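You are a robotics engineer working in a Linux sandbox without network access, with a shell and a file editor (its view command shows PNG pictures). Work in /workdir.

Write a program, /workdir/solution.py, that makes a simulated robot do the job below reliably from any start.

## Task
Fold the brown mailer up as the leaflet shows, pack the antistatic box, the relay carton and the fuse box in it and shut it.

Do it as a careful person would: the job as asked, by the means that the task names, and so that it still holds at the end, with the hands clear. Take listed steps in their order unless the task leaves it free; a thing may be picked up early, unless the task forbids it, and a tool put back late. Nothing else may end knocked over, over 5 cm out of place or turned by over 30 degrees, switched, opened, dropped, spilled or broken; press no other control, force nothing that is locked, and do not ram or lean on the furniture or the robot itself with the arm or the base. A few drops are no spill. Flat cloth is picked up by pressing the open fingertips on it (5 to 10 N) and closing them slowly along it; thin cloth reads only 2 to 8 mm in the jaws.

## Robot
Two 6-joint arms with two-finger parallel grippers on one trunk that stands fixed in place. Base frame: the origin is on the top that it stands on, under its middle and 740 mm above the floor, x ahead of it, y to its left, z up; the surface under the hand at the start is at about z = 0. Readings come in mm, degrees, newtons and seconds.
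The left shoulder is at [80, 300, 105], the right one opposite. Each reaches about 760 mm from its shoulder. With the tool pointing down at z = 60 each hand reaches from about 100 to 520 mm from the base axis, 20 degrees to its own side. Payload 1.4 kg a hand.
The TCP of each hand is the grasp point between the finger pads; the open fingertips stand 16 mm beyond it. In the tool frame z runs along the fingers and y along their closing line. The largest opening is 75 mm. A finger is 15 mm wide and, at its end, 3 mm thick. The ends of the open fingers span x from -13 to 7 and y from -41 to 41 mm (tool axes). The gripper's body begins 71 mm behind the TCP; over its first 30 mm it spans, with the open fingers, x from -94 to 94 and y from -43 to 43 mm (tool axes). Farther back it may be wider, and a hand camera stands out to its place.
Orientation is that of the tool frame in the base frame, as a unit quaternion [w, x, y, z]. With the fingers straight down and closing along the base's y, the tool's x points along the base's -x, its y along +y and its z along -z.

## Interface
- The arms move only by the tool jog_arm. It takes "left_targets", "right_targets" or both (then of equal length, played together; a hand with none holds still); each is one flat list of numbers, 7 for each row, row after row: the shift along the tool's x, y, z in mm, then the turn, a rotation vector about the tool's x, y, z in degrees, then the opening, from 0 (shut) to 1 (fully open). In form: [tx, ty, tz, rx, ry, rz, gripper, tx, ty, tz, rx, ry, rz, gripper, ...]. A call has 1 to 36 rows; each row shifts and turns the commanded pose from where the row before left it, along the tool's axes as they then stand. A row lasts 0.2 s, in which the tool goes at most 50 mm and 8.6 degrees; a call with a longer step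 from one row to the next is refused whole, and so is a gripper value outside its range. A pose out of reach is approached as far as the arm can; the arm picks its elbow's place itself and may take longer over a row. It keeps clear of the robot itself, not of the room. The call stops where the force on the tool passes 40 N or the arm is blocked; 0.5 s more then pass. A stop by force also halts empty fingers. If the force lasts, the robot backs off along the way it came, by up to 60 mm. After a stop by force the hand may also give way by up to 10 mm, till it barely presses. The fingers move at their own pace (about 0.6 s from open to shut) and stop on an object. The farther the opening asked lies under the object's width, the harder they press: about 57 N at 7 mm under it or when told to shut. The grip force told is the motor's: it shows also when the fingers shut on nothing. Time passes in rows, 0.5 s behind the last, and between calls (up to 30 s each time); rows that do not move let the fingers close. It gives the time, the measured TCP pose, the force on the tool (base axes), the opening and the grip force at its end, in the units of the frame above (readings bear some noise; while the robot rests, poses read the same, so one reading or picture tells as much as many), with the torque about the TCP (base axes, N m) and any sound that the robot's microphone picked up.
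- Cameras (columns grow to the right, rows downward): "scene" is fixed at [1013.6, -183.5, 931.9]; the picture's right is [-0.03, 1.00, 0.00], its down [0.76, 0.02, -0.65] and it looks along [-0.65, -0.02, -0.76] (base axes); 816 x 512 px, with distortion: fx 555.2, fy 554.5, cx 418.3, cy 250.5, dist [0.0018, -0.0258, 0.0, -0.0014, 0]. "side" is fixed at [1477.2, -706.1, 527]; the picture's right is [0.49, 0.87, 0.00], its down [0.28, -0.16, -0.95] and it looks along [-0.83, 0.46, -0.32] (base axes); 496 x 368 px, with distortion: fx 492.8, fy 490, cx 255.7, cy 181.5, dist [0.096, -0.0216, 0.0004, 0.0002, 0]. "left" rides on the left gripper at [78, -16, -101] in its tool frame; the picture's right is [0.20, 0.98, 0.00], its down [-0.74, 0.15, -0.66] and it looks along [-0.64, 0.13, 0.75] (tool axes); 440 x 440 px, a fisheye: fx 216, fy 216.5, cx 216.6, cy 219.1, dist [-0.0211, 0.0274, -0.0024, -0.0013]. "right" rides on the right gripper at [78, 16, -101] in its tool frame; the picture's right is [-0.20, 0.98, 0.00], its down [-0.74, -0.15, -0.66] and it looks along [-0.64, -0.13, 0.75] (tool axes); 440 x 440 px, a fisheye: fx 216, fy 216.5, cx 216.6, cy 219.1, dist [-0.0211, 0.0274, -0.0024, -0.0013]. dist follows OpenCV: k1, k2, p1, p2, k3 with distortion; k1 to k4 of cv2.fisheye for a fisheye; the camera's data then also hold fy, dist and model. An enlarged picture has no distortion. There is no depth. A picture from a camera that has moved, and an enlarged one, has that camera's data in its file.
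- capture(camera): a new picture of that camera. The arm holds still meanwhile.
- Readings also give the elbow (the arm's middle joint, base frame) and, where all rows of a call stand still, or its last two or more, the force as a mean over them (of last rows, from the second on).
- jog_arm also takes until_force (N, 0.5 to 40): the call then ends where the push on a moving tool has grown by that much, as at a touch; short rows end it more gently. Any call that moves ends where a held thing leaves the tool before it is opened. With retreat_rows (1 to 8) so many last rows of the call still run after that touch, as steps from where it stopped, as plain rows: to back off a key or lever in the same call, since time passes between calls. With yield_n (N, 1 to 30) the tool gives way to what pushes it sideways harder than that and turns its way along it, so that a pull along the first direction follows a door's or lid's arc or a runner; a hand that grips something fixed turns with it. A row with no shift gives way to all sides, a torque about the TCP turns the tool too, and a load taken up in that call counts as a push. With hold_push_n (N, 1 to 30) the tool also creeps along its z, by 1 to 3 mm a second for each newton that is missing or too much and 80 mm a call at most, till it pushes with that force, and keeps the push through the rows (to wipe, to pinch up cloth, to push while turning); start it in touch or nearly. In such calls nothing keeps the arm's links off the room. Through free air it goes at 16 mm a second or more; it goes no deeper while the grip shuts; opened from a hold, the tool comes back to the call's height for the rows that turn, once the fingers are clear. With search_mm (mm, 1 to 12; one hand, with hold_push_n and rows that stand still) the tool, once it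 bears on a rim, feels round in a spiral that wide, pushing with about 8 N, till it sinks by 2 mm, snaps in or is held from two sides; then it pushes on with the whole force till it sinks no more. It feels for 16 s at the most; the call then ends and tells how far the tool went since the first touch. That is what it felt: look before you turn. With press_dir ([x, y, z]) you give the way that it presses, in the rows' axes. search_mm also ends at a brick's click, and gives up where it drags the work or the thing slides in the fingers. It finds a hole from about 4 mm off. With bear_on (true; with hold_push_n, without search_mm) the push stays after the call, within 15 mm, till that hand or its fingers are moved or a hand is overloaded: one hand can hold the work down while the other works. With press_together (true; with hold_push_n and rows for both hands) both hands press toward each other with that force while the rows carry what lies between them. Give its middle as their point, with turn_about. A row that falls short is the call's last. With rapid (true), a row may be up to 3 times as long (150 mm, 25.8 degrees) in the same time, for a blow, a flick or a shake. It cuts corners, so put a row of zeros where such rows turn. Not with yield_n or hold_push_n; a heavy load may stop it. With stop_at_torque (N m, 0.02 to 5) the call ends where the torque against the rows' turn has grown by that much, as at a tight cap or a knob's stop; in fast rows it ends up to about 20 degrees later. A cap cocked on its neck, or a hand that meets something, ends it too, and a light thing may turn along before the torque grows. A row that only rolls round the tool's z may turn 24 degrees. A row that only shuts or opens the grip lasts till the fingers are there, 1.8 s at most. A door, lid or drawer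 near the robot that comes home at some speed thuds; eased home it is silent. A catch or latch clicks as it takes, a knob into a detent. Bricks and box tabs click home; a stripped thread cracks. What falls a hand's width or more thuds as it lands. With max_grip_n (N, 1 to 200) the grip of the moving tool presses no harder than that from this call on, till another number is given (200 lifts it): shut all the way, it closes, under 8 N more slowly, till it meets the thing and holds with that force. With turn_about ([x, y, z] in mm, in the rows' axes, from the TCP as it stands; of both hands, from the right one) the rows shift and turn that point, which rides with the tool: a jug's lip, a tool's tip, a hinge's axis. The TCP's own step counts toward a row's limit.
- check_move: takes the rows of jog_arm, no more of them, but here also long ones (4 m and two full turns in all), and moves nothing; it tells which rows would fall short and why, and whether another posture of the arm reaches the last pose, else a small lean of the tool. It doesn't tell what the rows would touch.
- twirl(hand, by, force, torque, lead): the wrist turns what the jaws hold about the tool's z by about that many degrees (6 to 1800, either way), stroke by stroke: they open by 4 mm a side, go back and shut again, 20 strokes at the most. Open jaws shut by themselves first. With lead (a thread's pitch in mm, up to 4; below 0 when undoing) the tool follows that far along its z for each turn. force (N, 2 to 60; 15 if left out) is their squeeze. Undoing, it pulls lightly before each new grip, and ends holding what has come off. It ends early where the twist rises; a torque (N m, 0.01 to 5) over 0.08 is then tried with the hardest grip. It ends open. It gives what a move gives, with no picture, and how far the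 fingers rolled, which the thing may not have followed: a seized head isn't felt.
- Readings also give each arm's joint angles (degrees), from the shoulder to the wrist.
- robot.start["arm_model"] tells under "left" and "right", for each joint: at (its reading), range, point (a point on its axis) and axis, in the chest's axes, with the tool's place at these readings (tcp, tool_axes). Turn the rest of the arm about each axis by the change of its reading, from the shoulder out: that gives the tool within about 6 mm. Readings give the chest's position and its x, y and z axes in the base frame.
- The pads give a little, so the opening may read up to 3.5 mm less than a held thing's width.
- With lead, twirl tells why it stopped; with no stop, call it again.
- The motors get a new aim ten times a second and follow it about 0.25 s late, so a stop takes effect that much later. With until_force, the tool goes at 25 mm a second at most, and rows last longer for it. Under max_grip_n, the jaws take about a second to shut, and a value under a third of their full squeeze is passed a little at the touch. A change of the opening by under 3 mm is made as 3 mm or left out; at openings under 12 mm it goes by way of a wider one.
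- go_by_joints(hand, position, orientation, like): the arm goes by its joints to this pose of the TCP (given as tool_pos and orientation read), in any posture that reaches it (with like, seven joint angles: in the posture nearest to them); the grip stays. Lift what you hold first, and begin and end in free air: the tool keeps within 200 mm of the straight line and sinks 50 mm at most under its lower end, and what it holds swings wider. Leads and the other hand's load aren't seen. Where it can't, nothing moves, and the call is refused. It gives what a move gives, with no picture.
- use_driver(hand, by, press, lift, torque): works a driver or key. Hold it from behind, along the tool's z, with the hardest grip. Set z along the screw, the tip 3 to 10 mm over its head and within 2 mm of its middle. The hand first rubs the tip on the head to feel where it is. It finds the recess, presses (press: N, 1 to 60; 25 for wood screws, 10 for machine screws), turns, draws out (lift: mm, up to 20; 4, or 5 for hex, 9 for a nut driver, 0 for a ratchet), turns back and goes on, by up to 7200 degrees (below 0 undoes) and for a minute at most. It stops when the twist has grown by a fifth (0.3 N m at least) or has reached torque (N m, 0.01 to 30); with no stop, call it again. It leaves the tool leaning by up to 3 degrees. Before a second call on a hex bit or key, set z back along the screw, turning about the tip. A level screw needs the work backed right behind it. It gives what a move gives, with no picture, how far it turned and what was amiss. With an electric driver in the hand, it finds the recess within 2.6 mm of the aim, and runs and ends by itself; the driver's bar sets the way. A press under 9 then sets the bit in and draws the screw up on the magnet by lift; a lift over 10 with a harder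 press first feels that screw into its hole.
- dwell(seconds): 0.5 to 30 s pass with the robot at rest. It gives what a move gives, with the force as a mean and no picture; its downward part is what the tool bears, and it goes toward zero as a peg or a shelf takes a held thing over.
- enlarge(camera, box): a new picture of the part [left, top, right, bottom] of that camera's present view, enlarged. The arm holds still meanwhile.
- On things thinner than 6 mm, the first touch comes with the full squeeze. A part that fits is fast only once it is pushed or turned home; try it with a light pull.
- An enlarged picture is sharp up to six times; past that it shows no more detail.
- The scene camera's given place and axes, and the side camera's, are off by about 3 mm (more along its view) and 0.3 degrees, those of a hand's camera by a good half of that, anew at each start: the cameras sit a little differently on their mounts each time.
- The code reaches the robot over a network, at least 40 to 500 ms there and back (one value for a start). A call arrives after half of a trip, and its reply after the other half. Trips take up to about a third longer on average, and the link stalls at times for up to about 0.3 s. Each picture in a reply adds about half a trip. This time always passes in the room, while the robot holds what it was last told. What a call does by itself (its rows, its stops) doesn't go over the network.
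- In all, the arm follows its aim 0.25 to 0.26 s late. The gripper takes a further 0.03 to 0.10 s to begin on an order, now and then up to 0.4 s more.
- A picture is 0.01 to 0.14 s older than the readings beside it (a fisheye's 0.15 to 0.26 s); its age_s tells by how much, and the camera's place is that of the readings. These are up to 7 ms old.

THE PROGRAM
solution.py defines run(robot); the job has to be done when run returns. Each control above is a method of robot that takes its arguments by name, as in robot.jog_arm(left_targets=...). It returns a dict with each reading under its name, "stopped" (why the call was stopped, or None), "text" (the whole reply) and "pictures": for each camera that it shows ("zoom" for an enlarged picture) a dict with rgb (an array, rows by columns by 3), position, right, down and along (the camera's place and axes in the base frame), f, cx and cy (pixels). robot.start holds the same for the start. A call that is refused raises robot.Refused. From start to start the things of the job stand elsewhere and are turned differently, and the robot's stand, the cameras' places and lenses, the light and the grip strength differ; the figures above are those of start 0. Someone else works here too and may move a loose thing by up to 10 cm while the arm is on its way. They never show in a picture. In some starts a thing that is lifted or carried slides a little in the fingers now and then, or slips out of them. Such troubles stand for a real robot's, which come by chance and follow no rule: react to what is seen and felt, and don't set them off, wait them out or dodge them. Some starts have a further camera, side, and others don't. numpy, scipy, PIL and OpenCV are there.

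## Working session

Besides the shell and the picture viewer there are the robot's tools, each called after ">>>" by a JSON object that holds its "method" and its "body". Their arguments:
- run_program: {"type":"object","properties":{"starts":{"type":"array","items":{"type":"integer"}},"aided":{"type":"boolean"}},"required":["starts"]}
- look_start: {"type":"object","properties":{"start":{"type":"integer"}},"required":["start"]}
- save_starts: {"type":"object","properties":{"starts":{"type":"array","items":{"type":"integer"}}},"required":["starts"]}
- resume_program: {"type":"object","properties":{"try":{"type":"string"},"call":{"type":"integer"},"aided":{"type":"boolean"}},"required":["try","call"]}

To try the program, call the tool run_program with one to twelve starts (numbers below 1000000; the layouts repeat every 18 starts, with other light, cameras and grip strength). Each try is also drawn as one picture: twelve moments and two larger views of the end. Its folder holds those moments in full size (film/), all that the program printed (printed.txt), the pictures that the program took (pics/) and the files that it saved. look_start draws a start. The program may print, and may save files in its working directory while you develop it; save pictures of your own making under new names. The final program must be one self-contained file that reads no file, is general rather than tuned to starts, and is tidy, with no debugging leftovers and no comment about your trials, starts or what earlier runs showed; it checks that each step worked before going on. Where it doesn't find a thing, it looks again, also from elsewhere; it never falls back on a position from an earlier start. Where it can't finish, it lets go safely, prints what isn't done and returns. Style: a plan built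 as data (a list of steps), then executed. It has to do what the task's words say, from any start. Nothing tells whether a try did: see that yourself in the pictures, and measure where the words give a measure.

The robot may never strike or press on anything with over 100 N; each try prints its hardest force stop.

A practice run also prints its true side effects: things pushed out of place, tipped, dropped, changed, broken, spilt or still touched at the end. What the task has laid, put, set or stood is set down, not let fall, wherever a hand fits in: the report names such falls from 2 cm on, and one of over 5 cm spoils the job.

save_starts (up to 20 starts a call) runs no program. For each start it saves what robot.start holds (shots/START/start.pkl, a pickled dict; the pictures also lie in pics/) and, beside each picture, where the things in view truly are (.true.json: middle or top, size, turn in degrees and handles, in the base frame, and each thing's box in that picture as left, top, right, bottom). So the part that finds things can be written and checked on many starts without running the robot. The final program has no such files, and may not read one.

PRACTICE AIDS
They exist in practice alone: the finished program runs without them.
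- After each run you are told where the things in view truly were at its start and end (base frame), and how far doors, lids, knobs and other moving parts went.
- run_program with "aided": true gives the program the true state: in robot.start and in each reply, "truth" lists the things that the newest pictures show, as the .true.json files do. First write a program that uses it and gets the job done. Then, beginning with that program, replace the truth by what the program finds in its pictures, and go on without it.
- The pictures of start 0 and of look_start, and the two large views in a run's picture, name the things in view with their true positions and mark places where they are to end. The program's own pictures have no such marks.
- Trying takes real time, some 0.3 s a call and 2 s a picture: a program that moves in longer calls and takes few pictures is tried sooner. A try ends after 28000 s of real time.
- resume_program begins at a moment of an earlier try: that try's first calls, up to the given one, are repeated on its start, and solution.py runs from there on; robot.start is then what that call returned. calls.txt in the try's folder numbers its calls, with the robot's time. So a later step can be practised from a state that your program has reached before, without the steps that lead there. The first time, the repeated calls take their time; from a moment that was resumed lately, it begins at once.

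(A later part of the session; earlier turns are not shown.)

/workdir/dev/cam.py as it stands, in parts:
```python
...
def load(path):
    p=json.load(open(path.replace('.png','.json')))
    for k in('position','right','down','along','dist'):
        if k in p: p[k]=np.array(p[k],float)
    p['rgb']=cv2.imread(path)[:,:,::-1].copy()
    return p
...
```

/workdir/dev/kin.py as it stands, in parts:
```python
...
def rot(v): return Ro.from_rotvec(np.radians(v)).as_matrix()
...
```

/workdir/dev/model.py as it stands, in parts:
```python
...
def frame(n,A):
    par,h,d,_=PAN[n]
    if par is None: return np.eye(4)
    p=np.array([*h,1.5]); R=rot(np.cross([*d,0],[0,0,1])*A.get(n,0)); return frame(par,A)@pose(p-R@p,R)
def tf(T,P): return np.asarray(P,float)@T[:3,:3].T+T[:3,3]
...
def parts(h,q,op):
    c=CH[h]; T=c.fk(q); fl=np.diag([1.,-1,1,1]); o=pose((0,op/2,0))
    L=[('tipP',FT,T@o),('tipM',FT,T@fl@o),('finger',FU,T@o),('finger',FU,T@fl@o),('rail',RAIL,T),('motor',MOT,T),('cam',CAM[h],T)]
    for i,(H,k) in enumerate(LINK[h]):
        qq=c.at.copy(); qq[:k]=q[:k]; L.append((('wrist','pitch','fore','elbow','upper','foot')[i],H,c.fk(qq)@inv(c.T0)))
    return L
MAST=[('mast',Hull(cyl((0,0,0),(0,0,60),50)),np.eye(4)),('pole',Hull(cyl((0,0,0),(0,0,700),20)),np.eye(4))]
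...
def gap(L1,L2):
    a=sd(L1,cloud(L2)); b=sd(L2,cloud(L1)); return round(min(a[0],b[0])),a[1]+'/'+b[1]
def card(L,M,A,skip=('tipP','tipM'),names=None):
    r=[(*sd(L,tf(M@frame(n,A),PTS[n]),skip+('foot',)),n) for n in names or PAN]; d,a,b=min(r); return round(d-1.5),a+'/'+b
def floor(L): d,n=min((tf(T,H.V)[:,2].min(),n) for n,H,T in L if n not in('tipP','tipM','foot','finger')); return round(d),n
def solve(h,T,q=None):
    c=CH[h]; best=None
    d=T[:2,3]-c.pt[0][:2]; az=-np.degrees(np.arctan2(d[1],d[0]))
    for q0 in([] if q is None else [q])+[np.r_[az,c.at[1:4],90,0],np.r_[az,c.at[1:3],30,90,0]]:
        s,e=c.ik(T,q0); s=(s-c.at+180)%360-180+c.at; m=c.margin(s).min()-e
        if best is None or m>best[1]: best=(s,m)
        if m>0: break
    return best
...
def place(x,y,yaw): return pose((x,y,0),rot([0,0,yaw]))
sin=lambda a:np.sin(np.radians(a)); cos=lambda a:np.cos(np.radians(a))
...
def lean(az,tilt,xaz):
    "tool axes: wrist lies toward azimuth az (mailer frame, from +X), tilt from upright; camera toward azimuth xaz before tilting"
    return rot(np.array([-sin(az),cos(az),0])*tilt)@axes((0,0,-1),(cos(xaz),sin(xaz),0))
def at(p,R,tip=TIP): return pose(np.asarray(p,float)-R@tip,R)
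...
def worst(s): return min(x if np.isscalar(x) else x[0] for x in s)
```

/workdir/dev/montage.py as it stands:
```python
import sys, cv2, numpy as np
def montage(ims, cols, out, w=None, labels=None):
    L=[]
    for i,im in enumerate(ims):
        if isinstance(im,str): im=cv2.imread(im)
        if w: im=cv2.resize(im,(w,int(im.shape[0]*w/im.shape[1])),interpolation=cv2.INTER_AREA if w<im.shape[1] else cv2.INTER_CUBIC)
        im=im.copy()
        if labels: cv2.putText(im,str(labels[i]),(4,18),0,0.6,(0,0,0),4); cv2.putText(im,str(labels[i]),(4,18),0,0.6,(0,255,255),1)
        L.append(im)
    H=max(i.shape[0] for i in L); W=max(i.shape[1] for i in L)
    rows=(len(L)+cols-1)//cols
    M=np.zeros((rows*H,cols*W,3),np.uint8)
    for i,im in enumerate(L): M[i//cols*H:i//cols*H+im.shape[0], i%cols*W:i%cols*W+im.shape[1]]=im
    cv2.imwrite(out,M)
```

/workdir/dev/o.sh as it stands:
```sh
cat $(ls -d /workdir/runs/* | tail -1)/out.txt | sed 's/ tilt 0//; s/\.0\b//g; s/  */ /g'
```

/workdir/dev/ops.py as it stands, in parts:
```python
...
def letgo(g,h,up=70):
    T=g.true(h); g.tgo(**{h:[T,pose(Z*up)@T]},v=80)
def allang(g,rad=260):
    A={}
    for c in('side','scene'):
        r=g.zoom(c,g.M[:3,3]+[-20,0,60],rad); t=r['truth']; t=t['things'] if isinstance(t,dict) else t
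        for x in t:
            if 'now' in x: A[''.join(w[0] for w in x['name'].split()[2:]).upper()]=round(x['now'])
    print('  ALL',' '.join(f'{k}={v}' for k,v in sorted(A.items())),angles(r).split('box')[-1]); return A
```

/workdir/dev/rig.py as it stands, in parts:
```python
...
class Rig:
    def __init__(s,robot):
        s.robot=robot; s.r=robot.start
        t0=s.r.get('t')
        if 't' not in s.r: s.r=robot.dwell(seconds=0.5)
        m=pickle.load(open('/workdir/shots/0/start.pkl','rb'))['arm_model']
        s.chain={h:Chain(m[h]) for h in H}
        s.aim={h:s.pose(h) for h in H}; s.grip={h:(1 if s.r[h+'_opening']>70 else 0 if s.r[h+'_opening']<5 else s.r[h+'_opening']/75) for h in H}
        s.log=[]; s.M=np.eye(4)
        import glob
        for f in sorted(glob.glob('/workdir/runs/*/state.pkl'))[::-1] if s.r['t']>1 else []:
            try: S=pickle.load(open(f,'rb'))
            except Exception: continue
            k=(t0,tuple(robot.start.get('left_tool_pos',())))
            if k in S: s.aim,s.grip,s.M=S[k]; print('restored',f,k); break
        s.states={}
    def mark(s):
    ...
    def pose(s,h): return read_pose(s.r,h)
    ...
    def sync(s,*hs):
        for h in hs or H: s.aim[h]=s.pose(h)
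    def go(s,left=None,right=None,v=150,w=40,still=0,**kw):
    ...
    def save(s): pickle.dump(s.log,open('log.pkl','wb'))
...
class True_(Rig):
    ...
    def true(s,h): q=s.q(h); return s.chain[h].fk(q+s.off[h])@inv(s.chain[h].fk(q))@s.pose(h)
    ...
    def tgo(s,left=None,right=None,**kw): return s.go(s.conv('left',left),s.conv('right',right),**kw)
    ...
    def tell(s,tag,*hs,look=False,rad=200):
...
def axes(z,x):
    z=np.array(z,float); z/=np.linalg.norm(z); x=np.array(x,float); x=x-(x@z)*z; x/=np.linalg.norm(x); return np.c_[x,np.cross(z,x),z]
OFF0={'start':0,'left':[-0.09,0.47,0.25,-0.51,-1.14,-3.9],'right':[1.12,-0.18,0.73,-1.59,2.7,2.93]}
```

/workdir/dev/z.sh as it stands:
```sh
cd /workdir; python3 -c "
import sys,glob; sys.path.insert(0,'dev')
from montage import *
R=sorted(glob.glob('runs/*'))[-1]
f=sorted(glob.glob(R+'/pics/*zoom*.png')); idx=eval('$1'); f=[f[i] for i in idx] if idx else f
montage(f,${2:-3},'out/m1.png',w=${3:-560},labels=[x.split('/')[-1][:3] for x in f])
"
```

```bash
cd /workdir; dev/o.sh; dev/z.sh "[0,10,-4,-2]" 2 600
```

```text
down 0 t=84.7 | l tip=[423.9 56.3 45.7] lag=[-1.7 -0.4 -8.7] F=[ 1.5 2. 16.2] o=2.4 | RLW=-14 LWT=2 LBE=-28 LFE=1 RBE=-28 box=[386, -69, 2] 99
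down 1 t=86 | l tip=[424.9 56.3 42.4] lag=[ -2.9 -0.5 -17.3] F=[ 2. 1.7 19.3] o=2.7 | RLW=-12 LWT=2 LBE=-33 LFE=1 RBE=-33 box=[386, -69, 2] 99
down 2 t=87 | l tip=[425.8 56.7 37.8] lag=[ -4. -0.9 -24.4] F=[ 2.9 1.6 21.9] o=2.7 | RLW=-12 LWT=2 LBE=-40 LFE=1 RBE=-40 box=[386, -69, 2] 99
 ALL LBE=-42 LFE=1 LIW=0 LLW=0 LOW=0 LWT=2 RBE=-42 RFE=0 RLW=-12 ROW=0 RWT=0 =[386, -69, 2] 99
up t=89.1 | l tip=[421.3 55.7 46.3] lag=[ 1.6 0.6 35.5] F=[1.2 0.3 4. ] o=2 | RLW=-20 LWT=2 LBE=-50 LFE=1 RBE=-50 box=[384, -69, 2] 100
 !!unreachable left [139.8 -6.6 112.9] 0 [ 52.8 31.5 118.4 -65.7 -33.5 44.8]
 NOTE left hand out of reach, approached as far as the arm can: row 10 (row 10: joint 4 at its end (1 is at the shoulder); short by 5 mm and 2 degrees)
roll 120 10 -5 t=91.7 | l tip=[291.5 18.2 69.1] lag=[-157.4 -42. 43.5] F=[2.2 7.6 2.7] o=2 | LWT=1 RLW=21 LOW=2 LBE=-24 LFE=2 RBE=-24 box=[327, -107, 6] 119 tilt 2
 ALL LBE=-24 LFE=2 LIW=0 LLW=0 LOW=2 LWT=1 RBE=-24 RFE=0 RLW=21 ROW=0 RWT=0 =[327, -107, 6] 119 tilt 2
 !!unreachable left [140. 43.4 132.9] 0 [ 47. 45.9 84.4 139.7 43. -170. ]
 NOTE left hand out of reach, approached as far as the arm can: row 1 (row 1: joint 4 at its end (1 is at the shoulder); short by 6 mm and 3 degrees)
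roll 100 0 0 t=92.8 | l tip=[287.8 17.1 68.4] lag=[-152.8 16.7 63.1] F=[4.1 6.2 2.2] o=2 | LWT=1 RLW=22 LOW=1 LBE=-24 LFE=1 RBE=-24 box=[327, -107, 4] 120 tilt 1
 ALL LBE=-24 LFE=1 LIW=0 LLW=0 LOW=1 LWT=1 RBE=-24 RFE=0 RLW=22 ROW=0 RWT=0 =[327, -107, 4] 120 tilt 1
 !!unreachable left [138.5 78.5 134.8] 0 [ 45.9 40. 89.3 134.8 58.3 -196.2]
 NOTE left hand out of reach, approached as far as the arm can: row 1 (row 1: joint 4 at its end (1 is at the shoulder); short by 5 mm and 5 degrees)
roll 90 -20 15 t=93.8 | l tip=[285.9 16.4 68.9] lag=[-151.3 52.3 62.7] F=[2.7 6.1 2.9] o=2 | LWT=1 RLW=23 LOW=1 LBE=-24 LFE=1 RBE=-24 box=[327, -107, 4] 120 tilt 1
 ALL LBE=-24 LFE=1 LIW=0 LLW=0 LOW=1 LWT=1 RBE=-24 RFE=0 RLW=23 ROW=0 RWT=0 =[327, -107, 4] 120 tilt 1
 !!unreachable left [136. 94.7 131.3] 0 [ 45.5 32.2 93.9 126.5 65.2 -209.7]
 NOTE left hand out of reach, approached as far as the arm can: row 1 (row 1: joint 4 at its end (1 is at the shoulder); short by 3 mm and 5 degrees)
roll 90 -40 25 t=94.9 | l tip=[284.3 14.8 71. ] lag=[-151.7 69.6 55.9] F=[2.7 7. 3.3] o=2 | LWT=1 RLW=23 LOW=1 LBE=-24 LFE=1 RBE=-24 box=[327, -107, 4] 120 tilt 1
 ALL LBE=-24 LFE=1 LIW=0 LLW=0 LOW=1 LWT=1 RBE=-24 RFE=0 RLW=23 ROW=0 RWT=0 =[327, -107, 4] 120 tilt 1
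 !!unreachable left [129.9 109.4 126.1] 0 [ 46.2 18.3 101.9 113.7 70.7 -219.4]
 NOTE left hand out of reach, approached as far as the arm can: row 1 (row 1: joint 4 at its end (1 is at the shoulder); short by 2 mm and 4 degrees)
roll 90 -60 40 t=96 | l tip=[282. 12.9 73.2] lag=[-154.6 85.3 47.6] F=[3. 7.5 2.6] o=2 | LWT=1 RLW=24 LOW=1 LBE=-24 LFE=1 RBE=-24 box=[327, -107, 4] 120 tilt 1
 ALL LBE=-24 LFE=1 LIW=0 LLW=0 LOW=1 LWT=1 RBE=-24 RFE=0 RLW=24 ROW=0 RWT=0 =[327, -108, 4] 120 tilt 1
 !!unreachable left [137.4 98. 131.2] 0 [ 43.7 34. 95.1 128.3 63.4 -207.6]
roll 85 -30 20 t=98.2 | l tip=[273.3 19. 64. ] lag=[-140.5 71.2 60.6] F=[ 7. -3.7 0. ] o=2 | LWT=2 RLW=-2 LOW=-2 LBE=-24 RFE=1 ROW=1 LFE=1 RBE=-24 box=[313, -110, 3] 124 tilt 1
 ALL LBE=-24 LFE=1 LIW=0 LLW=0 LOW=-2 LWT=2 RBE=-24 RFE=1 RLW=-2 ROW=1 RWT=0 =[313, -110, 3] 124 tilt 1
 NOTE left hand out of reach, approached as far as the arm can: row 14 (row 14: joint 4 at its end (1 is at the shoulder); short by 5 mm and 4 degrees)
 ALL LBE=-24 LFE=1 LIW=0 LLW=0 LOW=0 LWT=2 RFE=1 RIW=0 RLW=4 ROW=0 RWT=0 =[313, -110, 2] 124
 ALL LBE=-24 LFE=1 LIW=0 LLW=0 LOW=0 LWT=1 RFE=1 RIW=0 RLW=4 ROW=0 RWT=0 =[315, -112, 2] 124
```

View /workdir/out/m1.png

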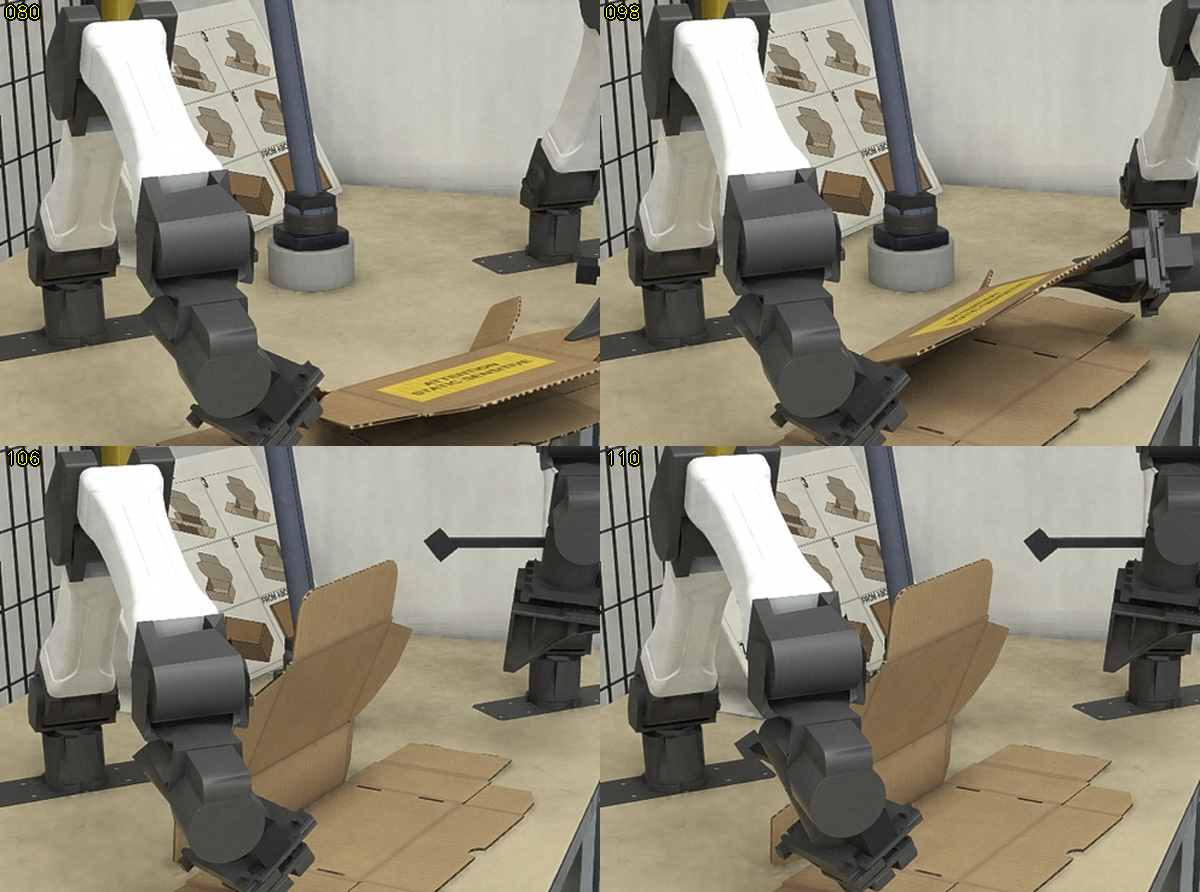

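```bash
cd /workdir; ls runs/016_start0 runs/017_start0; python -c "
import pickle
for r in('016','017'):
  S=pickle.load(open(f'runs/{r}_start0/state.pkl','rb')); print(list(S)[:5])
L=pickle.load(open('runs/017_start0/log.pkl','rb')); print(L[0]['read'].keys())
"; sed -n 60,66p runs/017_start0/calls.txt; head -c 600 runs/017_start0/printed.txt
```

```text
runs/016_start0:
calls.txt
film
film.png
log.pkl
out.txt
pics
printed.txt
solution.py
state.pkl

runs/017_start0:
calls.txt
film
film.png
log.pkl
out.txt
pics
printed.txt
solution.py
state.pkl
[(79.9, (419.0, 69.3, 67.5)), (81.2, (420.3, 69.5, 64.5)), (82.5, (421.7, 69.7, 61.1)), (83.7, (423.0, 69.9, 57.9))]
[(84.7, (424.6, 70.5, 54.5)), (86.0, (425.8, 70.6, 51.1)), (87.0, (426.9, 71.0, 46.2)), (89.1, (421.3, 69.5, 56.3)), (91.7, (296.4, 33.8, 74.8))]
dict_keys(['stopped', 'text', 't', 'left_tool_pos', 'left_orientation', 'left_wrist_force', 'left_torque', 'left_opening', 'left_finger_force', 'left_joint angles', 'left_elbow', 'right_tool_pos', 'right_orientation', 'right_wrist_force', 'right_torque', 'right_opening', 'right_finger_force', 'right_joint angles', 'right_elbow', "left joints allow a turn about the tool's z of", 'chest position', 'chest axes', 'truth'])
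60 82.7 s enlarge
61 83.7 s jog_arm
62 84.7 s jog_arm
63 86.0 s jog_arm
64 87.0 s jog_arm
65 87.1 s enlarge
66 87.2 s enlarge
```

```bash
cd /workdir; python - <<'E'
s=open('/workdir/dev/rig.py').read()
a=s.index("        import glob\n"); b=s.index("        s.states={}")
s=s[:a]+"""        if s.r['t']>1:
            S=pickle.load(open('/workdir/dev/states.pkl','rb')); here=np.array(s.r['left_tool_pos'])
            k=min(list(S)[::-1],key=lambda k:abs(k[0]-s.r['t'])*10+np.linalg.norm(here-k[1])); s.aim,s.grip,s.M=S[k]; print('restored',k,'now',s.r['t'],here)
"""+s[b:]
open('/workdir/dev/rig.py','w').write(s)
E
cat dev/o.sh; cat > dev/o.sh <<'E'
cd /workdir; python3 -c "
import glob,pickle
S={}
for f in sorted(glob.glob('runs/*/state.pkl'))[-40:]: S.update(pickle.load(open(f,'rb')))
pickle.dump(S,open('dev/states.pkl','wb'))"
R=$(ls runs | tail -1 | cut -d_ -f1); for d in runs/${R}_*; do echo "== $d"; cat $d/out.txt; tail -5 $d/printed.txt | cut -c1-300; done
E
dev/o.sh >/dev/null
cat > solution.py <<'E'
import sys; sys.path.insert(0,'/workdir/dev')
from ops import *
def run(robot):
    out=open('out.txt','w'); sys.stdout=out
    g=True_(robot,OFF0); g.M=place(386,-69,99)
    def G(w,th,lid=0,d=140): return g.M@frame('wing+',{'back':th,'wing+':w,'lid':lid})@pose((d,200,1.5),axes((-1,0,0),(0,-1,0)))
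    for i in range(3):
        g.go(left=g.aim['left'],still=4); g.tell(f'wait {i}','left')
    g.go(left=pose([0,0,110])@g.aim['left'],v=80); g.tell('up','left'); g.sync('left')
    for th,lid,w in((120,10,-5),(100,0,0),(90,-20,15),(90,-40,25),(90,-60,40),(85,-30,20)):
        g.tgo(left=G(w,th,lid),v=80,w=30); g.tell(f'roll {th} {lid} {w}','left'); allang(g)
    g.tgo(left=(None,0.5),still=3); g.tgo(left=g.true('left')@pose((0,0,-60))); allang(g)
    letgo(g,'right'); allang(g)
    g.save(); out.close()
E
```

```text
cat $(ls -d /workdir/runs/* | tail -1)/out.txt | sed 's/ tilt 0//; s/\.0\b//g; s/  */ /g'
```

>>> {"method": "resume_program", "body": {"try": "017_start0", "call": 64, "aided": true}}

```text
start 0: the program ran to its end; ended at 111 s after 29 calls; force stops 0; side effects: spares mailer left inner is still touched; picture: runs/018_start0/film.png
truly, at the start (base frame, mm): brown mailer middle [294.0, -70.0, 2.0], turned 100.0 degrees; antistatic box middle [561.0, -452.0, 9.0], turned -44.0 degrees; brown mailer inside top [290.0, -71.0, 3.0], turned 100.0 degrees; relay carton middle [516.0, -112.0, 9.0], turned 39.0 degrees; fuse box middle [452.0, -293.0, 9.0], turned -65.0 degrees; brown mailer left inner wall middle [331.0, -283.0, 2.0], turned to 0.0 degrees (shut 90.0, open 0.0); brown mailer left wall top middle [325.0, -247.0, 2.0], turned to 0.0 degrees (shut 90.0, open 0.0); brown mailer left front ear middle [415.0, -186.0, 2.0], turned to -0.0 degrees (shut 90.0, open 0.0); brown mailer left outer wall middle [318.0, -210.0, 2.0], turned to 0.0 degrees (shut 90.0, open 0.0); brown mailer left back ear middle [219.0, -220.0, 2.0], turned to 0.0 degrees (shut 90.0, open 0.0); brown mailer right inner wall middle [257.0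, 144.0, 2.0], turned to 0.0 degrees (shut 90.0, open 0.0); brown mailer right front ear middle [368.0, 80.0, 2.0], turned to -0.0 degrees (shut 90.0, open 0.0); brown mailer right wall top middle [263.0, 107.0, 2.0], turned to 0.0 degrees (shut 90.0, open 0.0); brown mailer front wall middle [393.0, -53.0, 2.0], turned to 0.0 degrees (shut 90.0, open 0.0); brown mailer right outer wall middle [269.0, 71.0, 2.0], turned to 0.0 degrees (shut 90.0, open 0.0); brown mailer left lid wing middle [117.0, -225.0, 2.0], turned to 0.0 degrees (shut 90.0, open 0.0)
truly, at the end (base frame, mm): brown mailer middle [388.0, -70.0, 2.0], turned 98.0 degrees; antistatic box middle [561.0, -452.0, 9.0], turned -44.0 degrees; brown mailer inside top [384.0, -71.0, 3.0], turned 98.0 degrees; relay carton middle [574.0, -108.0, 9.0], turned 40.0 degrees; fuse box middle [503.0, -290.0, 9.0], turned -81.0 degrees; brown mailer left wall top middle [413.0, -248.0, 2.0], turned to 0.7 degrees (shut 90.0, open 0.0); brown mailer left inner wall middle [419.0, -284.0, 2.0], turned to 0.2 degrees (shut 90.0, open 0.0); brown mailer left outer wall middle [408.0, -211.0, 2.0], turned to -0.0 degrees (shut 90.0, open 0.0); brown mailer right lid wing middle [272.0, 37.0, 131.0], turned to 5.5 degrees (shut 90.0, open 0.0); brown mailer left front ear middle [505.0, -189.0, 2.0], turned to 1.3 degrees (shut 90.0, open 0.0); brown mailer left back ear middle [318.0, -210.0, 32.0], turned to -38.1 degrees (shut 90.0, open 0.0); brown mailer right back ear middle [281.0, 44.0, 31.0], turned to -39.0 degrees (shut 90.0, open 0.0); brown mailer left lid wing middle [305.0, -206.0, 130.0], turned to 0.1 degrees (shut 90.0, open 0.0); brown mailer right wall top middle [362.0, 108.0, 2.0], turned to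 0.0 degrees (shut 90.0, open 0.0); brown mailer right inner wall middle [357.0, 144.0, 2.0], turned to -0.1 degrees (shut 90.0, open 0.0); brown mailer right outer wall middle [368.0, 71.0, 2.0], turned to 0.1 degrees (shut 90.0, open 0.0)
truly, parts that move: brown mailer left inner wall turns from 90 (shut) to 0 (open) degrees: 0 at the start, 0 to 0.2 on the way, 0.2 at the end; brown mailer left wall top turns from 90 (shut) to 0 (open) degrees: 0 at the start, 0 to 8.1 on the way, 0.7 at the end; brown mailer left front ear turns from 90 (shut) to 0 (open) degrees: -0 at the start, -0 to 1.4 on the way, 1.3 at the end; brown mailer left outer wall turns from 90 (shut) to 0 (open) degrees: 0 at the start, -7.4 to 1.4 on the way, -0 at the end; brown mailer left back ear turns from 90 (shut) to 0 (open) degrees: 0 at the start, -76.2 to 0 on the way, -38.1 at the end; brown mailer right inner wall turns from 90 (shut) to 0 (open) degrees: 0 at the start, -0.1 to 0 on the way, -0.1 at the end; brown mailer right front ear turns from 90 (shut) to 0 (open) degrees: -0 at the start, -0 to 0.5 on the way, 0.5 at the end; brown mailer right wall top turns from 90 (shut) to 0 (open) degrees: 0 at the start, 0 to 0.3 on the way, 0 at the end
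```

```bash
cd /workdir; dev/o.sh; dev/z.sh "[8,9,-2,-1]" 2 600
```

```text
== runs/018_start0
restored (87.0, (426.9, 71.0, 46.2)) now 87.0 [426.7  71.3  46.3]
wait 0 t=88.6 | l tip=[118.3 -60.1  34.5] lag=[ -0.6   5.1 -21.2] F=[ 0.7 -4.8 20.5] o=2.4 | RLW=-12 LWT=2 LBE=-56 LFE=1 RBE=-56 box=[386.0, -69.0, 2.0] 99.0 tilt 0
wait 1 t=90.2 | l tip=[118.2 -61.   30.2] lag=[ -0.5   5.9 -17. ] F=[ 0.1 -5.1 18.2] o=2.4 | RLW=-12 LWT=2 LBE=-74 LFE=1 RBE=-74 box=[386.0, -69.0, 2.0] 99.0 tilt 0
wait 2 t=91.8 | l tip=[118.2 -61.   29.9] lag=[ -0.5   5.9 -16.7] F=[ 0.4 -4.5 17.8] o=2.4 | RLW=-12 LWT=2 LBE=-76 LFE=1 RBE=-76 box=[385.0, -69.0, 2.0] 99.0 tilt 0
up t=93.8 | l tip=[116.3 -50.   56.3] lag=[ 2.1 -6.4 64.4] F=[ 0.9 -0.  -1.6] o=2.0 | RLW=-23 LWT=2 LOW=1 LBE=-53 LFE=1 RBE=-53 box=[382.0, -70.0, 4.0] 100.0 tilt 1
roll 120 10 -5 t=96.0 | l tip=[121.1 -12.9 115.6] lag=[ 2.7  5.7 -4.8] F=[-3.  -1.3 -0.2] o=2.0 | RLW=-6 LWT=2 LOW=1 LBE=-39 LFE=1 RBE=-39 L=13 box=[390.0, -66.0, 3.0] 98.0 tilt 1
  ALL L=13 LBE=-39 LFE=1 LIW=0 LLW=0 LOW=1 LWT=2 RBE=-39 RLW=-6 ROW=0 RWT=0 =[390.0, -66.0, 3.0] 98.0 tilt 1
roll 100 0 0 t=98.1 | l tip=[121.3  42.5 138.6] lag=[ 2.6  1.  -7.2] F=[-2.1  1.1 -1.8] o=2.0 | RLW=-1 LWT=2 LOW=1 LFE=1 RBE=-39 LBE=-39 L=7 box=[391.0, -65.0, 4.0] 97.0 tilt 2
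  ALL L=7 LBE=-39 LFE=1 LIW=0 LLW=0 LOW=1 LWT=2 RBE=-39 RLW=-1 ROW=0 RWT=0 =[391.0, -65.0, 4.0] 97.0 tilt 2
roll 90 -20 15 t=100.1 | l tip=[122.7  85.6 137.6] lag=[ 0.4 -3.4 -5.5] F=[-1.5 -3.  -1.3] o=2.0 | RLW=14 LWT=3 LOW=-2 LFE=1 RBE=-39 LBE=-40 L=-10 TF=-15 box=[391.0, -65.0, 7.0] 97.0 tilt 1
  ALL L=-10 LBE=-40 LFE=1 LIW=0 LOW=-2 LWT=3 RBE=-39 RLW=14 ROW=0 RWT=0 TF=-15 =[391.0, -65.0, 7.0] 97.0 tilt 1
roll 90 -40 25 t=101.9 | l tip=[123.  109.9 132.3] lag=[ -1.4 -10.4  -6. ] F=[ 0.5  2.7 -1.6] o=2.0 | RLW=23 LWT=7 LOW=-6 LFE=1 RBE=-39 LBE=-40 L=-19 TF=-15 BW=71 box=[391.0, -65.0, 12.0] 97.0 tilt 1
  ALL BW=71 L=-19 LBE=-40 LFE=1 LIW=0 LOW=-6 LWT=7 RBE=-39 RLW=23 ROW=0 TF=-15 =[391.0, -65.0, 12.0] 97.0 tilt 1
roll 90 -60 40 t=103.8 | l tip=[119.6 130.1 122.4] lag=[ -1.8 -16.1  -5.4] F=[ 2.4  2.4 -1.1] o=2.0 | RLW=38 LWT=8 LOW=-7 LFE=1 RBE=-39 LBE=-40 L=-37 TF=-15 BW=69 box=[389.0, -67.0, 12.0] 98.0 tilt 1
  ALL BW=69 L=-37 LBE=-40 LFE=1 LIW=0 LOW=-7 LWT=8 RBE=-39 RLW=38 ROW=0 TF=-15 =[389.0, -67.0, 12.0] 98.0 tilt 1
roll 85 -30 20 t=106.0 | l tip=[120.9 107.8 131.5] lag=[ 1.5 -5.9 -4.5] F=[-4.   0.  -1.7] o=2.0 | RLW=20 LWT=4 LOW=-3 LFE=1 RBE=-39 LBE=-38 L=-23 TF=-15 BW=77 box=[387.0, -67.0, 7.0] 98.0 tilt 1
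  ALL BW=77 L=-23 LBE=-38 LFE=1 LIW=0 LOW=-3 LWT=4 RBE=-39 RLW=20 ROW=0 TF=-15 =[387.0, -67.0, 7.0] 98.0 tilt 1
  ALL LBE=-38 LFE=1 LIW=0 LLW=0 LOW=0 LWT=2 RBE=-39 RIW=0 RLW=6 ROW=0 RWT=0 =[387.0, -67.0, 2.0] 98.0 tilt 0
  ALL LBE=-38 LFE=1 LIW=0 LLW=0 LOW=0 LWT=1 RBE=-39 RIW=0 RLW=6 ROW=0 RWT=0 =[388.0, -70.0, 2.0] 98.0 tilt 0
```

View /workdir/out/m1.png

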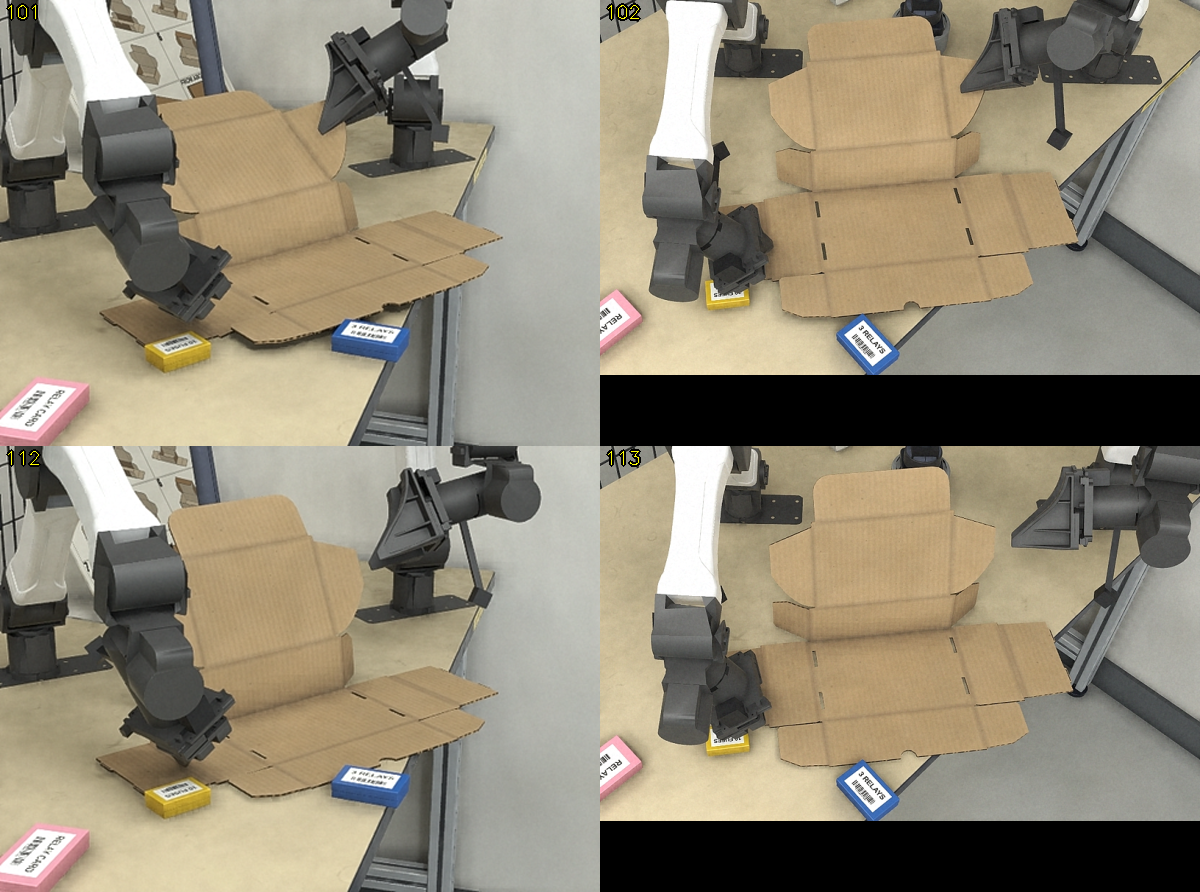

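```bash
cd /workdir
cat >> dev/model.py <<'E'
def pry_pose(e,n,xdir,side,th,B=-68,op=60):
    e=np.array([*e,0.]); n=np.array([*n,0.]); Z=np.array([0,0,1.]); t=np.cross(Z,n); t*=np.sign(t@np.array([*xdir,0]))
    R=axes(-Z*cos(side)-t*sin(side),t); sg=np.sign(R[:,1]@n)
    return at(e+n*B+Z*3,rot(np.cross(n,Z)*th)@R,np.array([1.5,-sg*(op/2+1.5),16]))
def show(r,k=5):
    for x in sorted(r,key=lambda x:-x[0])[:k]: print('  ',*x)
E
cat > /tmp/s3.py <<'E'
import sys; sys.path.insert(0,'/workdir/dev')
from model import *
import itertools
A0={'back':85,'lid':-14,'bear+':-38,'bear-':-38}
NB=['back','lid','tuck','wing+','wing-','bear+','bear-']
def sc(h,M,T,As,op=0,other=None,names=None):
    q,m=solve(h,M@T)
    if m<0: return (round(m),999,999,999),None
    L=parts(h,q,op); return (round(m),min(card(L,M,A,('tipP','tipM'),names) for A in As),floor(L),gap(L,(other or [])+MAST)),L
for M in (place(270,-30,90),place(300,-30,90)):
  print('front pry'); r=[]
  for X,side in itertools.product((-60,-85),(0,15,30,40)):
    S=[sc('right',M,pry_pose((X,-134),(0,-1),(-1,0),side,th),[A0],75,None,NB)[0] for th in(0,25,45)]; r.append((min(map(worst,S)),X,side,S[0][0],S[-1]))
  show(r,4)
  for h,s in(('left',1),('right',-1)):
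    print('side pry',h); r=[]
    for Y,side,xd in itertools.product((-35,0,30),(-15,0,15,30),(1,-1)):
        S=[sc(h,M,pry_pose((248*s,Y),(s,0),(0,xd),side,th),[A0],75,None,NB)[0] for th in(0,25,45)]; r.append((min(map(worst,S)),Y,side,xd,S[0][0],S[-1]))
    show(r,4)
  print('holder'); r=[]
  for Y,az,tilt,xaz in itertools.product((15,30),(-30,0),(25,40),(-30,0,45,90)):
    S=sc('left',M,at((85,Y,3),lean(az,tilt,xaz)),[dict(A0,front=t) for t in(100,130,160)],0,None,NB+['front','fear+'])[0]; r.append((worst(S),Y,az,tilt,xaz,S))
  show(r,4)
  print('front pusher'); r=[]
  for X,az,tilt in itertools.product((-50,-85),(180,210,240,270),(0,20,35,50)):
    S=[sc('right',M,at((X,-66.6-55*cos(t),55*sin(t)-10*(t<60)),lean(az,tilt,180)),[dict(A0,front=t)],0,None,NB)[0] for t in(20,90,160)]; r.append((min(map(worst,S)),X,az,tilt,[s[0] for s in S],S[-1]))
  show(r,10)
E
time python /tmp/s3.py
```

```text
front pry
   4 -60 0 28 (46, (4, 'pitch/tuck'), (53, 'rail'), (120, 'finger/mast'))
   3 -85 0 30 (40, (3, 'pitch/tuck'), (53, 'rail'), (120, 'finger/mast'))
   2 -85 40 50 (15, (2, 'pitch/wing-'), (17, 'cam'), (123, 'tipP/mast'))
   -3 -85 15 40 (28, (-3, 'pitch/wing-'), (50, 'rail'), (104, 'finger/mast'))
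side pry left
   -1 -35 0 1 36 (-1, 999, 999, 999)
   -5 30 -15 1 26 (-5, 999, 999, 999)
   -8 0 -15 1 24 (-8, 999, 999, 999)
   -12 0 30 1 28 (20, (-12, 'cam/wing+'), (34, 'cam'), (83, 'cam/mast'))
side pry right
   8 -35 0 1 36 (8, (8, 'cam/back'), (53, 'rail'), (158, 'cam/mast'))
   0 0 -15 1 25 (0, 999, 999, 999)
   -4 -35 -15 1 22 (-4, 999, 999, 999)
   -10 30 -15 1 27 (2, (-10, 'cam/lid'), (33, 'rail'), (127, 'cam/mast'))
holder
   11 30 -30 25 0 (43, (11, 'rail/fear+'), (66, 'rail'), (142, 'rail/mast'))
   8 15 0 25 0 (49, (8, 'finger/front'), (61, 'cam'), (145, 'finger/mast'))
   7 15 0 40 0 (36, (7, 'finger/fear+'), (24, 'cam'), (151, 'finger/mast'))
   5 30 -30 40 -30 (39, (5, 'finger/fear+'), (24, 'cam'), (117, 'rail/mast'))
front pusher
   42 -85 180 35 [48, 42, 43] (43, (42, 'rail/bear-'), (52, 'cam'), (182, 'finger/mast'))
   40 -50 180 35 [51, 46, 46] (46, (40, 'rail/back'), (52, 'cam'), (168, 'finger/mast'))
   35 -50 180 20 [40, 35, 46] (46, (41, 'rail/bear-'), (88, 'cam'), (168, 'finger/mast'))
   34 -85 180 20 [40, 34, 45] (45, (42, 'rail/bear-'), (88, 'cam'), (169, 'finger/mast'))
   21 -50 210 20 [24, 21, 34] (34, (47, 'rail/bear-'), (87, 'rail'), (184, 'rail/mast'))
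   21 -85 180 0 [27, 21, 32] (32, (42, 'rail/back'), (97, 'upper'), (168, 'finger/mast'))
   21 -85 210 0 [27, 21, 32] (32, (42, 'rail/back'), (97, 'upper'), (168, 'finger/mast'))
   21 -85 210 20 [25, 21, 33] (33, (49, 'rail/back'), (87, 'rail'), (183, 'rail/mast'))
   21 -85 240 0 [27, 21, 32] (32, (42, 'rail/back'), (97, 'upper'), (168, 'finger/mast'))
   21 -85 270 0 [27, 21, 32] (32, (42, 'rail/back'), (97, 'upper'), (168, 'finger/mast'))
front pry
   2 -60 0 25 (49, (2, 'pitch/tuck'), (53, 'rail'), (140, 'finger/mast'))
   -1 -85 0 27 (44, (-1, 'pitch/tuck'), (53, 'rail'), (140, 'finger/mast'))
   -1 -85 40 50 (20, (-1, 'pitch/wing-'), (17, 'cam'), (139, 'finger/mast'))
   -5 -85 30 46 (24, (-5, 'pitch/wing-'), (34, 'cam'), (116, 'finger/mast'))
side pry left
   -3 -35 0 1 34 (-3, 999, 999, 999)
   -8 30 -15 1 24 (-8, 999, 999, 999)
   -11 0 0 1 36 (-1, 999, 999, 999)
   -12 0 -15 1 21 (-12, 999, 999, 999)
side pry right
   7 -35 0 1 35 (7, (8, 'cam/back'), (53, 'rail'), (188, 'cam/mast'))
   -3 0 -15 1 22 (-3, 999, 999, 999)
   -4 30 -15 1 25 (0, 999, 999, 999)
   -8 -35 -15 1 19 (-8, 999, 999, 999)
holder
   11 30 -30 25 0 (40, (11, 'rail/fear+'), (66, 'rail'), (171, 'rail/pole'))
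   8 15 0 25 0 (54, (8, 'finger/front'), (61, 'cam'), (167, 'finger/mast'))
   7 15 0 40 0 (42, (7, 'finger/fear+'), (24, 'cam'), (171, 'finger/mast'))
   5 30 -30 40 -30 (34, (5, 'finger/fear+'), (24, 'cam'), (133, 'rail/mast'))
front pusher
   40 -50 180 35 [47, 43, 52] (52, (40, 'rail/back'), (52, 'cam'), (188, 'finger/mast'))
   40 -85 180 35 [45, 40, 49] (49, (42, 'rail/bear-'), (52, 'cam'), (194, 'foot/mast'))
   32 -50 180 20 [37, 32, 44] (44, (41, 'rail/bear-'), (88, 'cam'), (188, 'finger/mast'))
   32 -85 180 20 [37, 32, 44] (44, (42, 'rail/bear-'), (88, 'cam'), (188, 'finger/mast'))
   19 -85 180 0 [23, 19, 30] (30, (42, 'rail/back'), (95, 'upper'), (187, 'finger/mast'))
   19 -85 210 0 [23, 19, 30] (30, (42, 'rail/back'), (95, 'upper'), (187, 'finger/mast'))
   19 -85 240 0 [23, 19, 30] (30, (42, 'rail/back'), (95, 'upper'), (187, 'finger/mast'))
   19 -85 270 0 [23, 19, 30] (30, (42, 'rail/back'), (95, 'upper'), (187, 'finger/mast'))
   18 -50 210 20 [19, 18, 31] (31, (47, 'rail/bear-'), (87, 'rail'), (194, 'foot/mast'))
   18 -85 210 20 [20, 18, 31] (31, (49, 'rail/back'), (87, 'rail'), (194, 'foot/mast'))
real	0m5.149s
user	0m5.117s
sys	0m0.100s
```

```bash
cd /workdir; cat >> dev/model.py <<'E'
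def sc(h,M,T,As,op=0,other=None,names=None,skip=('tipP','tipM'),q=None):
    q,m=solve(h,M@T,q)
    if m<0: return (round(m),999,999,999),None
    L=parts(h,q,op); return (round(m),min(card(L,M,A,skip,names) for A in As),floor(L),gap(L,(other or [])+MAST)),L
def ear_tip(s,f,e,wall=85,rho=44,z=34):
    n=('f' if f<0 else 'b')+'ear'+('+' if s>0 else '-'); return tf(frame(n,{'front':wall,'back':wall,n:e}),[s*(105+rho),f*(66.6+z),-3]),n
E
cat > /tmp/s4.py <<'E'
import sys; sys.path.insert(0,'/workdir/dev')
from model import *
import itertools
from multiprocessing import Pool
A0={'back':85,'lid':-10,'front':85,'inner+':15,'inner-':15}
M=place(280,0,90); f=int(sys.argv[1])
E=(-55,-25,5,35,65,100,135)
O=list(itertools.product((-45,-30,-15,0,15,30,45,60),(20,35,50,62),(-60,-30,0,45,90,120)))
def job(o):
    az,tilt,xr=o; out=[]
    for e in E:
        p,n=ear_tip(1,f,e); A=dict(A0,**{'fear+':-38 if f<0 else 65,'bear+':-38}); A[n]=max(e,-38)
        s,L=sc('left',M,at(p,lean(az,tilt,az+xr)),[A],0,None,[k for k in('back','lid','wing+','front','fear+','bear+','outer+','inner+') if k!=n])
        if L: s=(*s,(card(L,M,A,(),[n])[0]+12,'ear'))
        out.append(s)
    return out
with Pool(2) as P: R=P.map(job,O)
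W=np.array([[min(worst(s),14) for s in r] for r in R]); Rs=[lean(a,t,a+x) for a,t,x in O]
D=np.array([[np.degrees(np.arccos(np.clip((np.trace(a.T@b)-1)/2,-1,1))) for b in Rs] for a in Rs])
c=(14-W[:,0])**2; bp=[]
for k in range(1,len(E)): t=c[:,None]+D*0.15+D**2*0.003; bp.append(t.argmin(0)); c=t.min(0)+(14-W[:,k])**2
i=c.argmin(); path=[i]
for b in bp[::-1]: i=b[i]; path.append(i)
for k,i in enumerate(path[::-1]): print(E[k],O[i],R[i][k])
E
time python /tmp/s4.py 1; python /tmp/s4.py -1
```

```text
-55 (60, 50, -60) (17, (33, 'rail/wing+'), (43, 'cam'), (36, 'wrist/mast'), (18, 'ear'))
-25 (60, 50, -60) (14, (22, 'rail/wing+'), (44, 'cam'), (50, 'wrist/mast'), (12, 'ear'))
5 (0, 50, 45) (29, (16, 'rail/wing+'), (54, 'cam'), (149, 'rail/mast'), (8, 'ear'))
35 (15, 62, 45) (16, (19, 'rail/inner+'), (29, 'cam'), (138, 'rail/mast'), (10, 'ear'))
65 (15, 62, 45) (18, (20, 'rail/wing+'), (31, 'cam'), (136, 'rail/mast'), (13, 'ear'))
100 (0, 50, 45) (37, (15, 'rail/wing+'), (58, 'cam'), (138, 'rail/mast'), (13, 'ear'))
135 (-15, 50, 45) (39, (15, 'rail/fear+'), (57, 'cam'), (146, 'rail/mast'), (13, 'ear'))
-55 (-15, 20, 90) (25, (30, 'finger/front'), (88, 'upper'), (195, 'cam/mast'), (14, 'ear'))
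-25 (-45, 20, 120) (12, (39, 'finger/front'), (81, 'rail'), (194, 'cam/mast'), (10, 'ear'))
5 (-30, 35, 120) (16, (39, 'finger/outer+'), (53, 'rail'), (211, 'foot/mast'), (11, 'ear'))
35 (-15, 35, 120) (31, (35, 'finger/outer+'), (55, 'rail'), (201, 'cam/mast'), (12, 'ear'))
65 (0, 35, 120) (46, (30, 'cam/wing+'), (57, 'rail'), (178, 'cam/mast'), (12, 'ear'))
100 (15, 35, 120) (41, (23, 'rail/inner+'), (57, 'rail'), (151, 'cam/mast'), (12, 'ear'))
135 (30, 35, 120) (30, (18, 'finger/front'), (56, 'rail'), (160, 'cam/mast'), (12, 'ear'))
real	0m7.291s
user	0m13.318s
sys	0m0.129s
```

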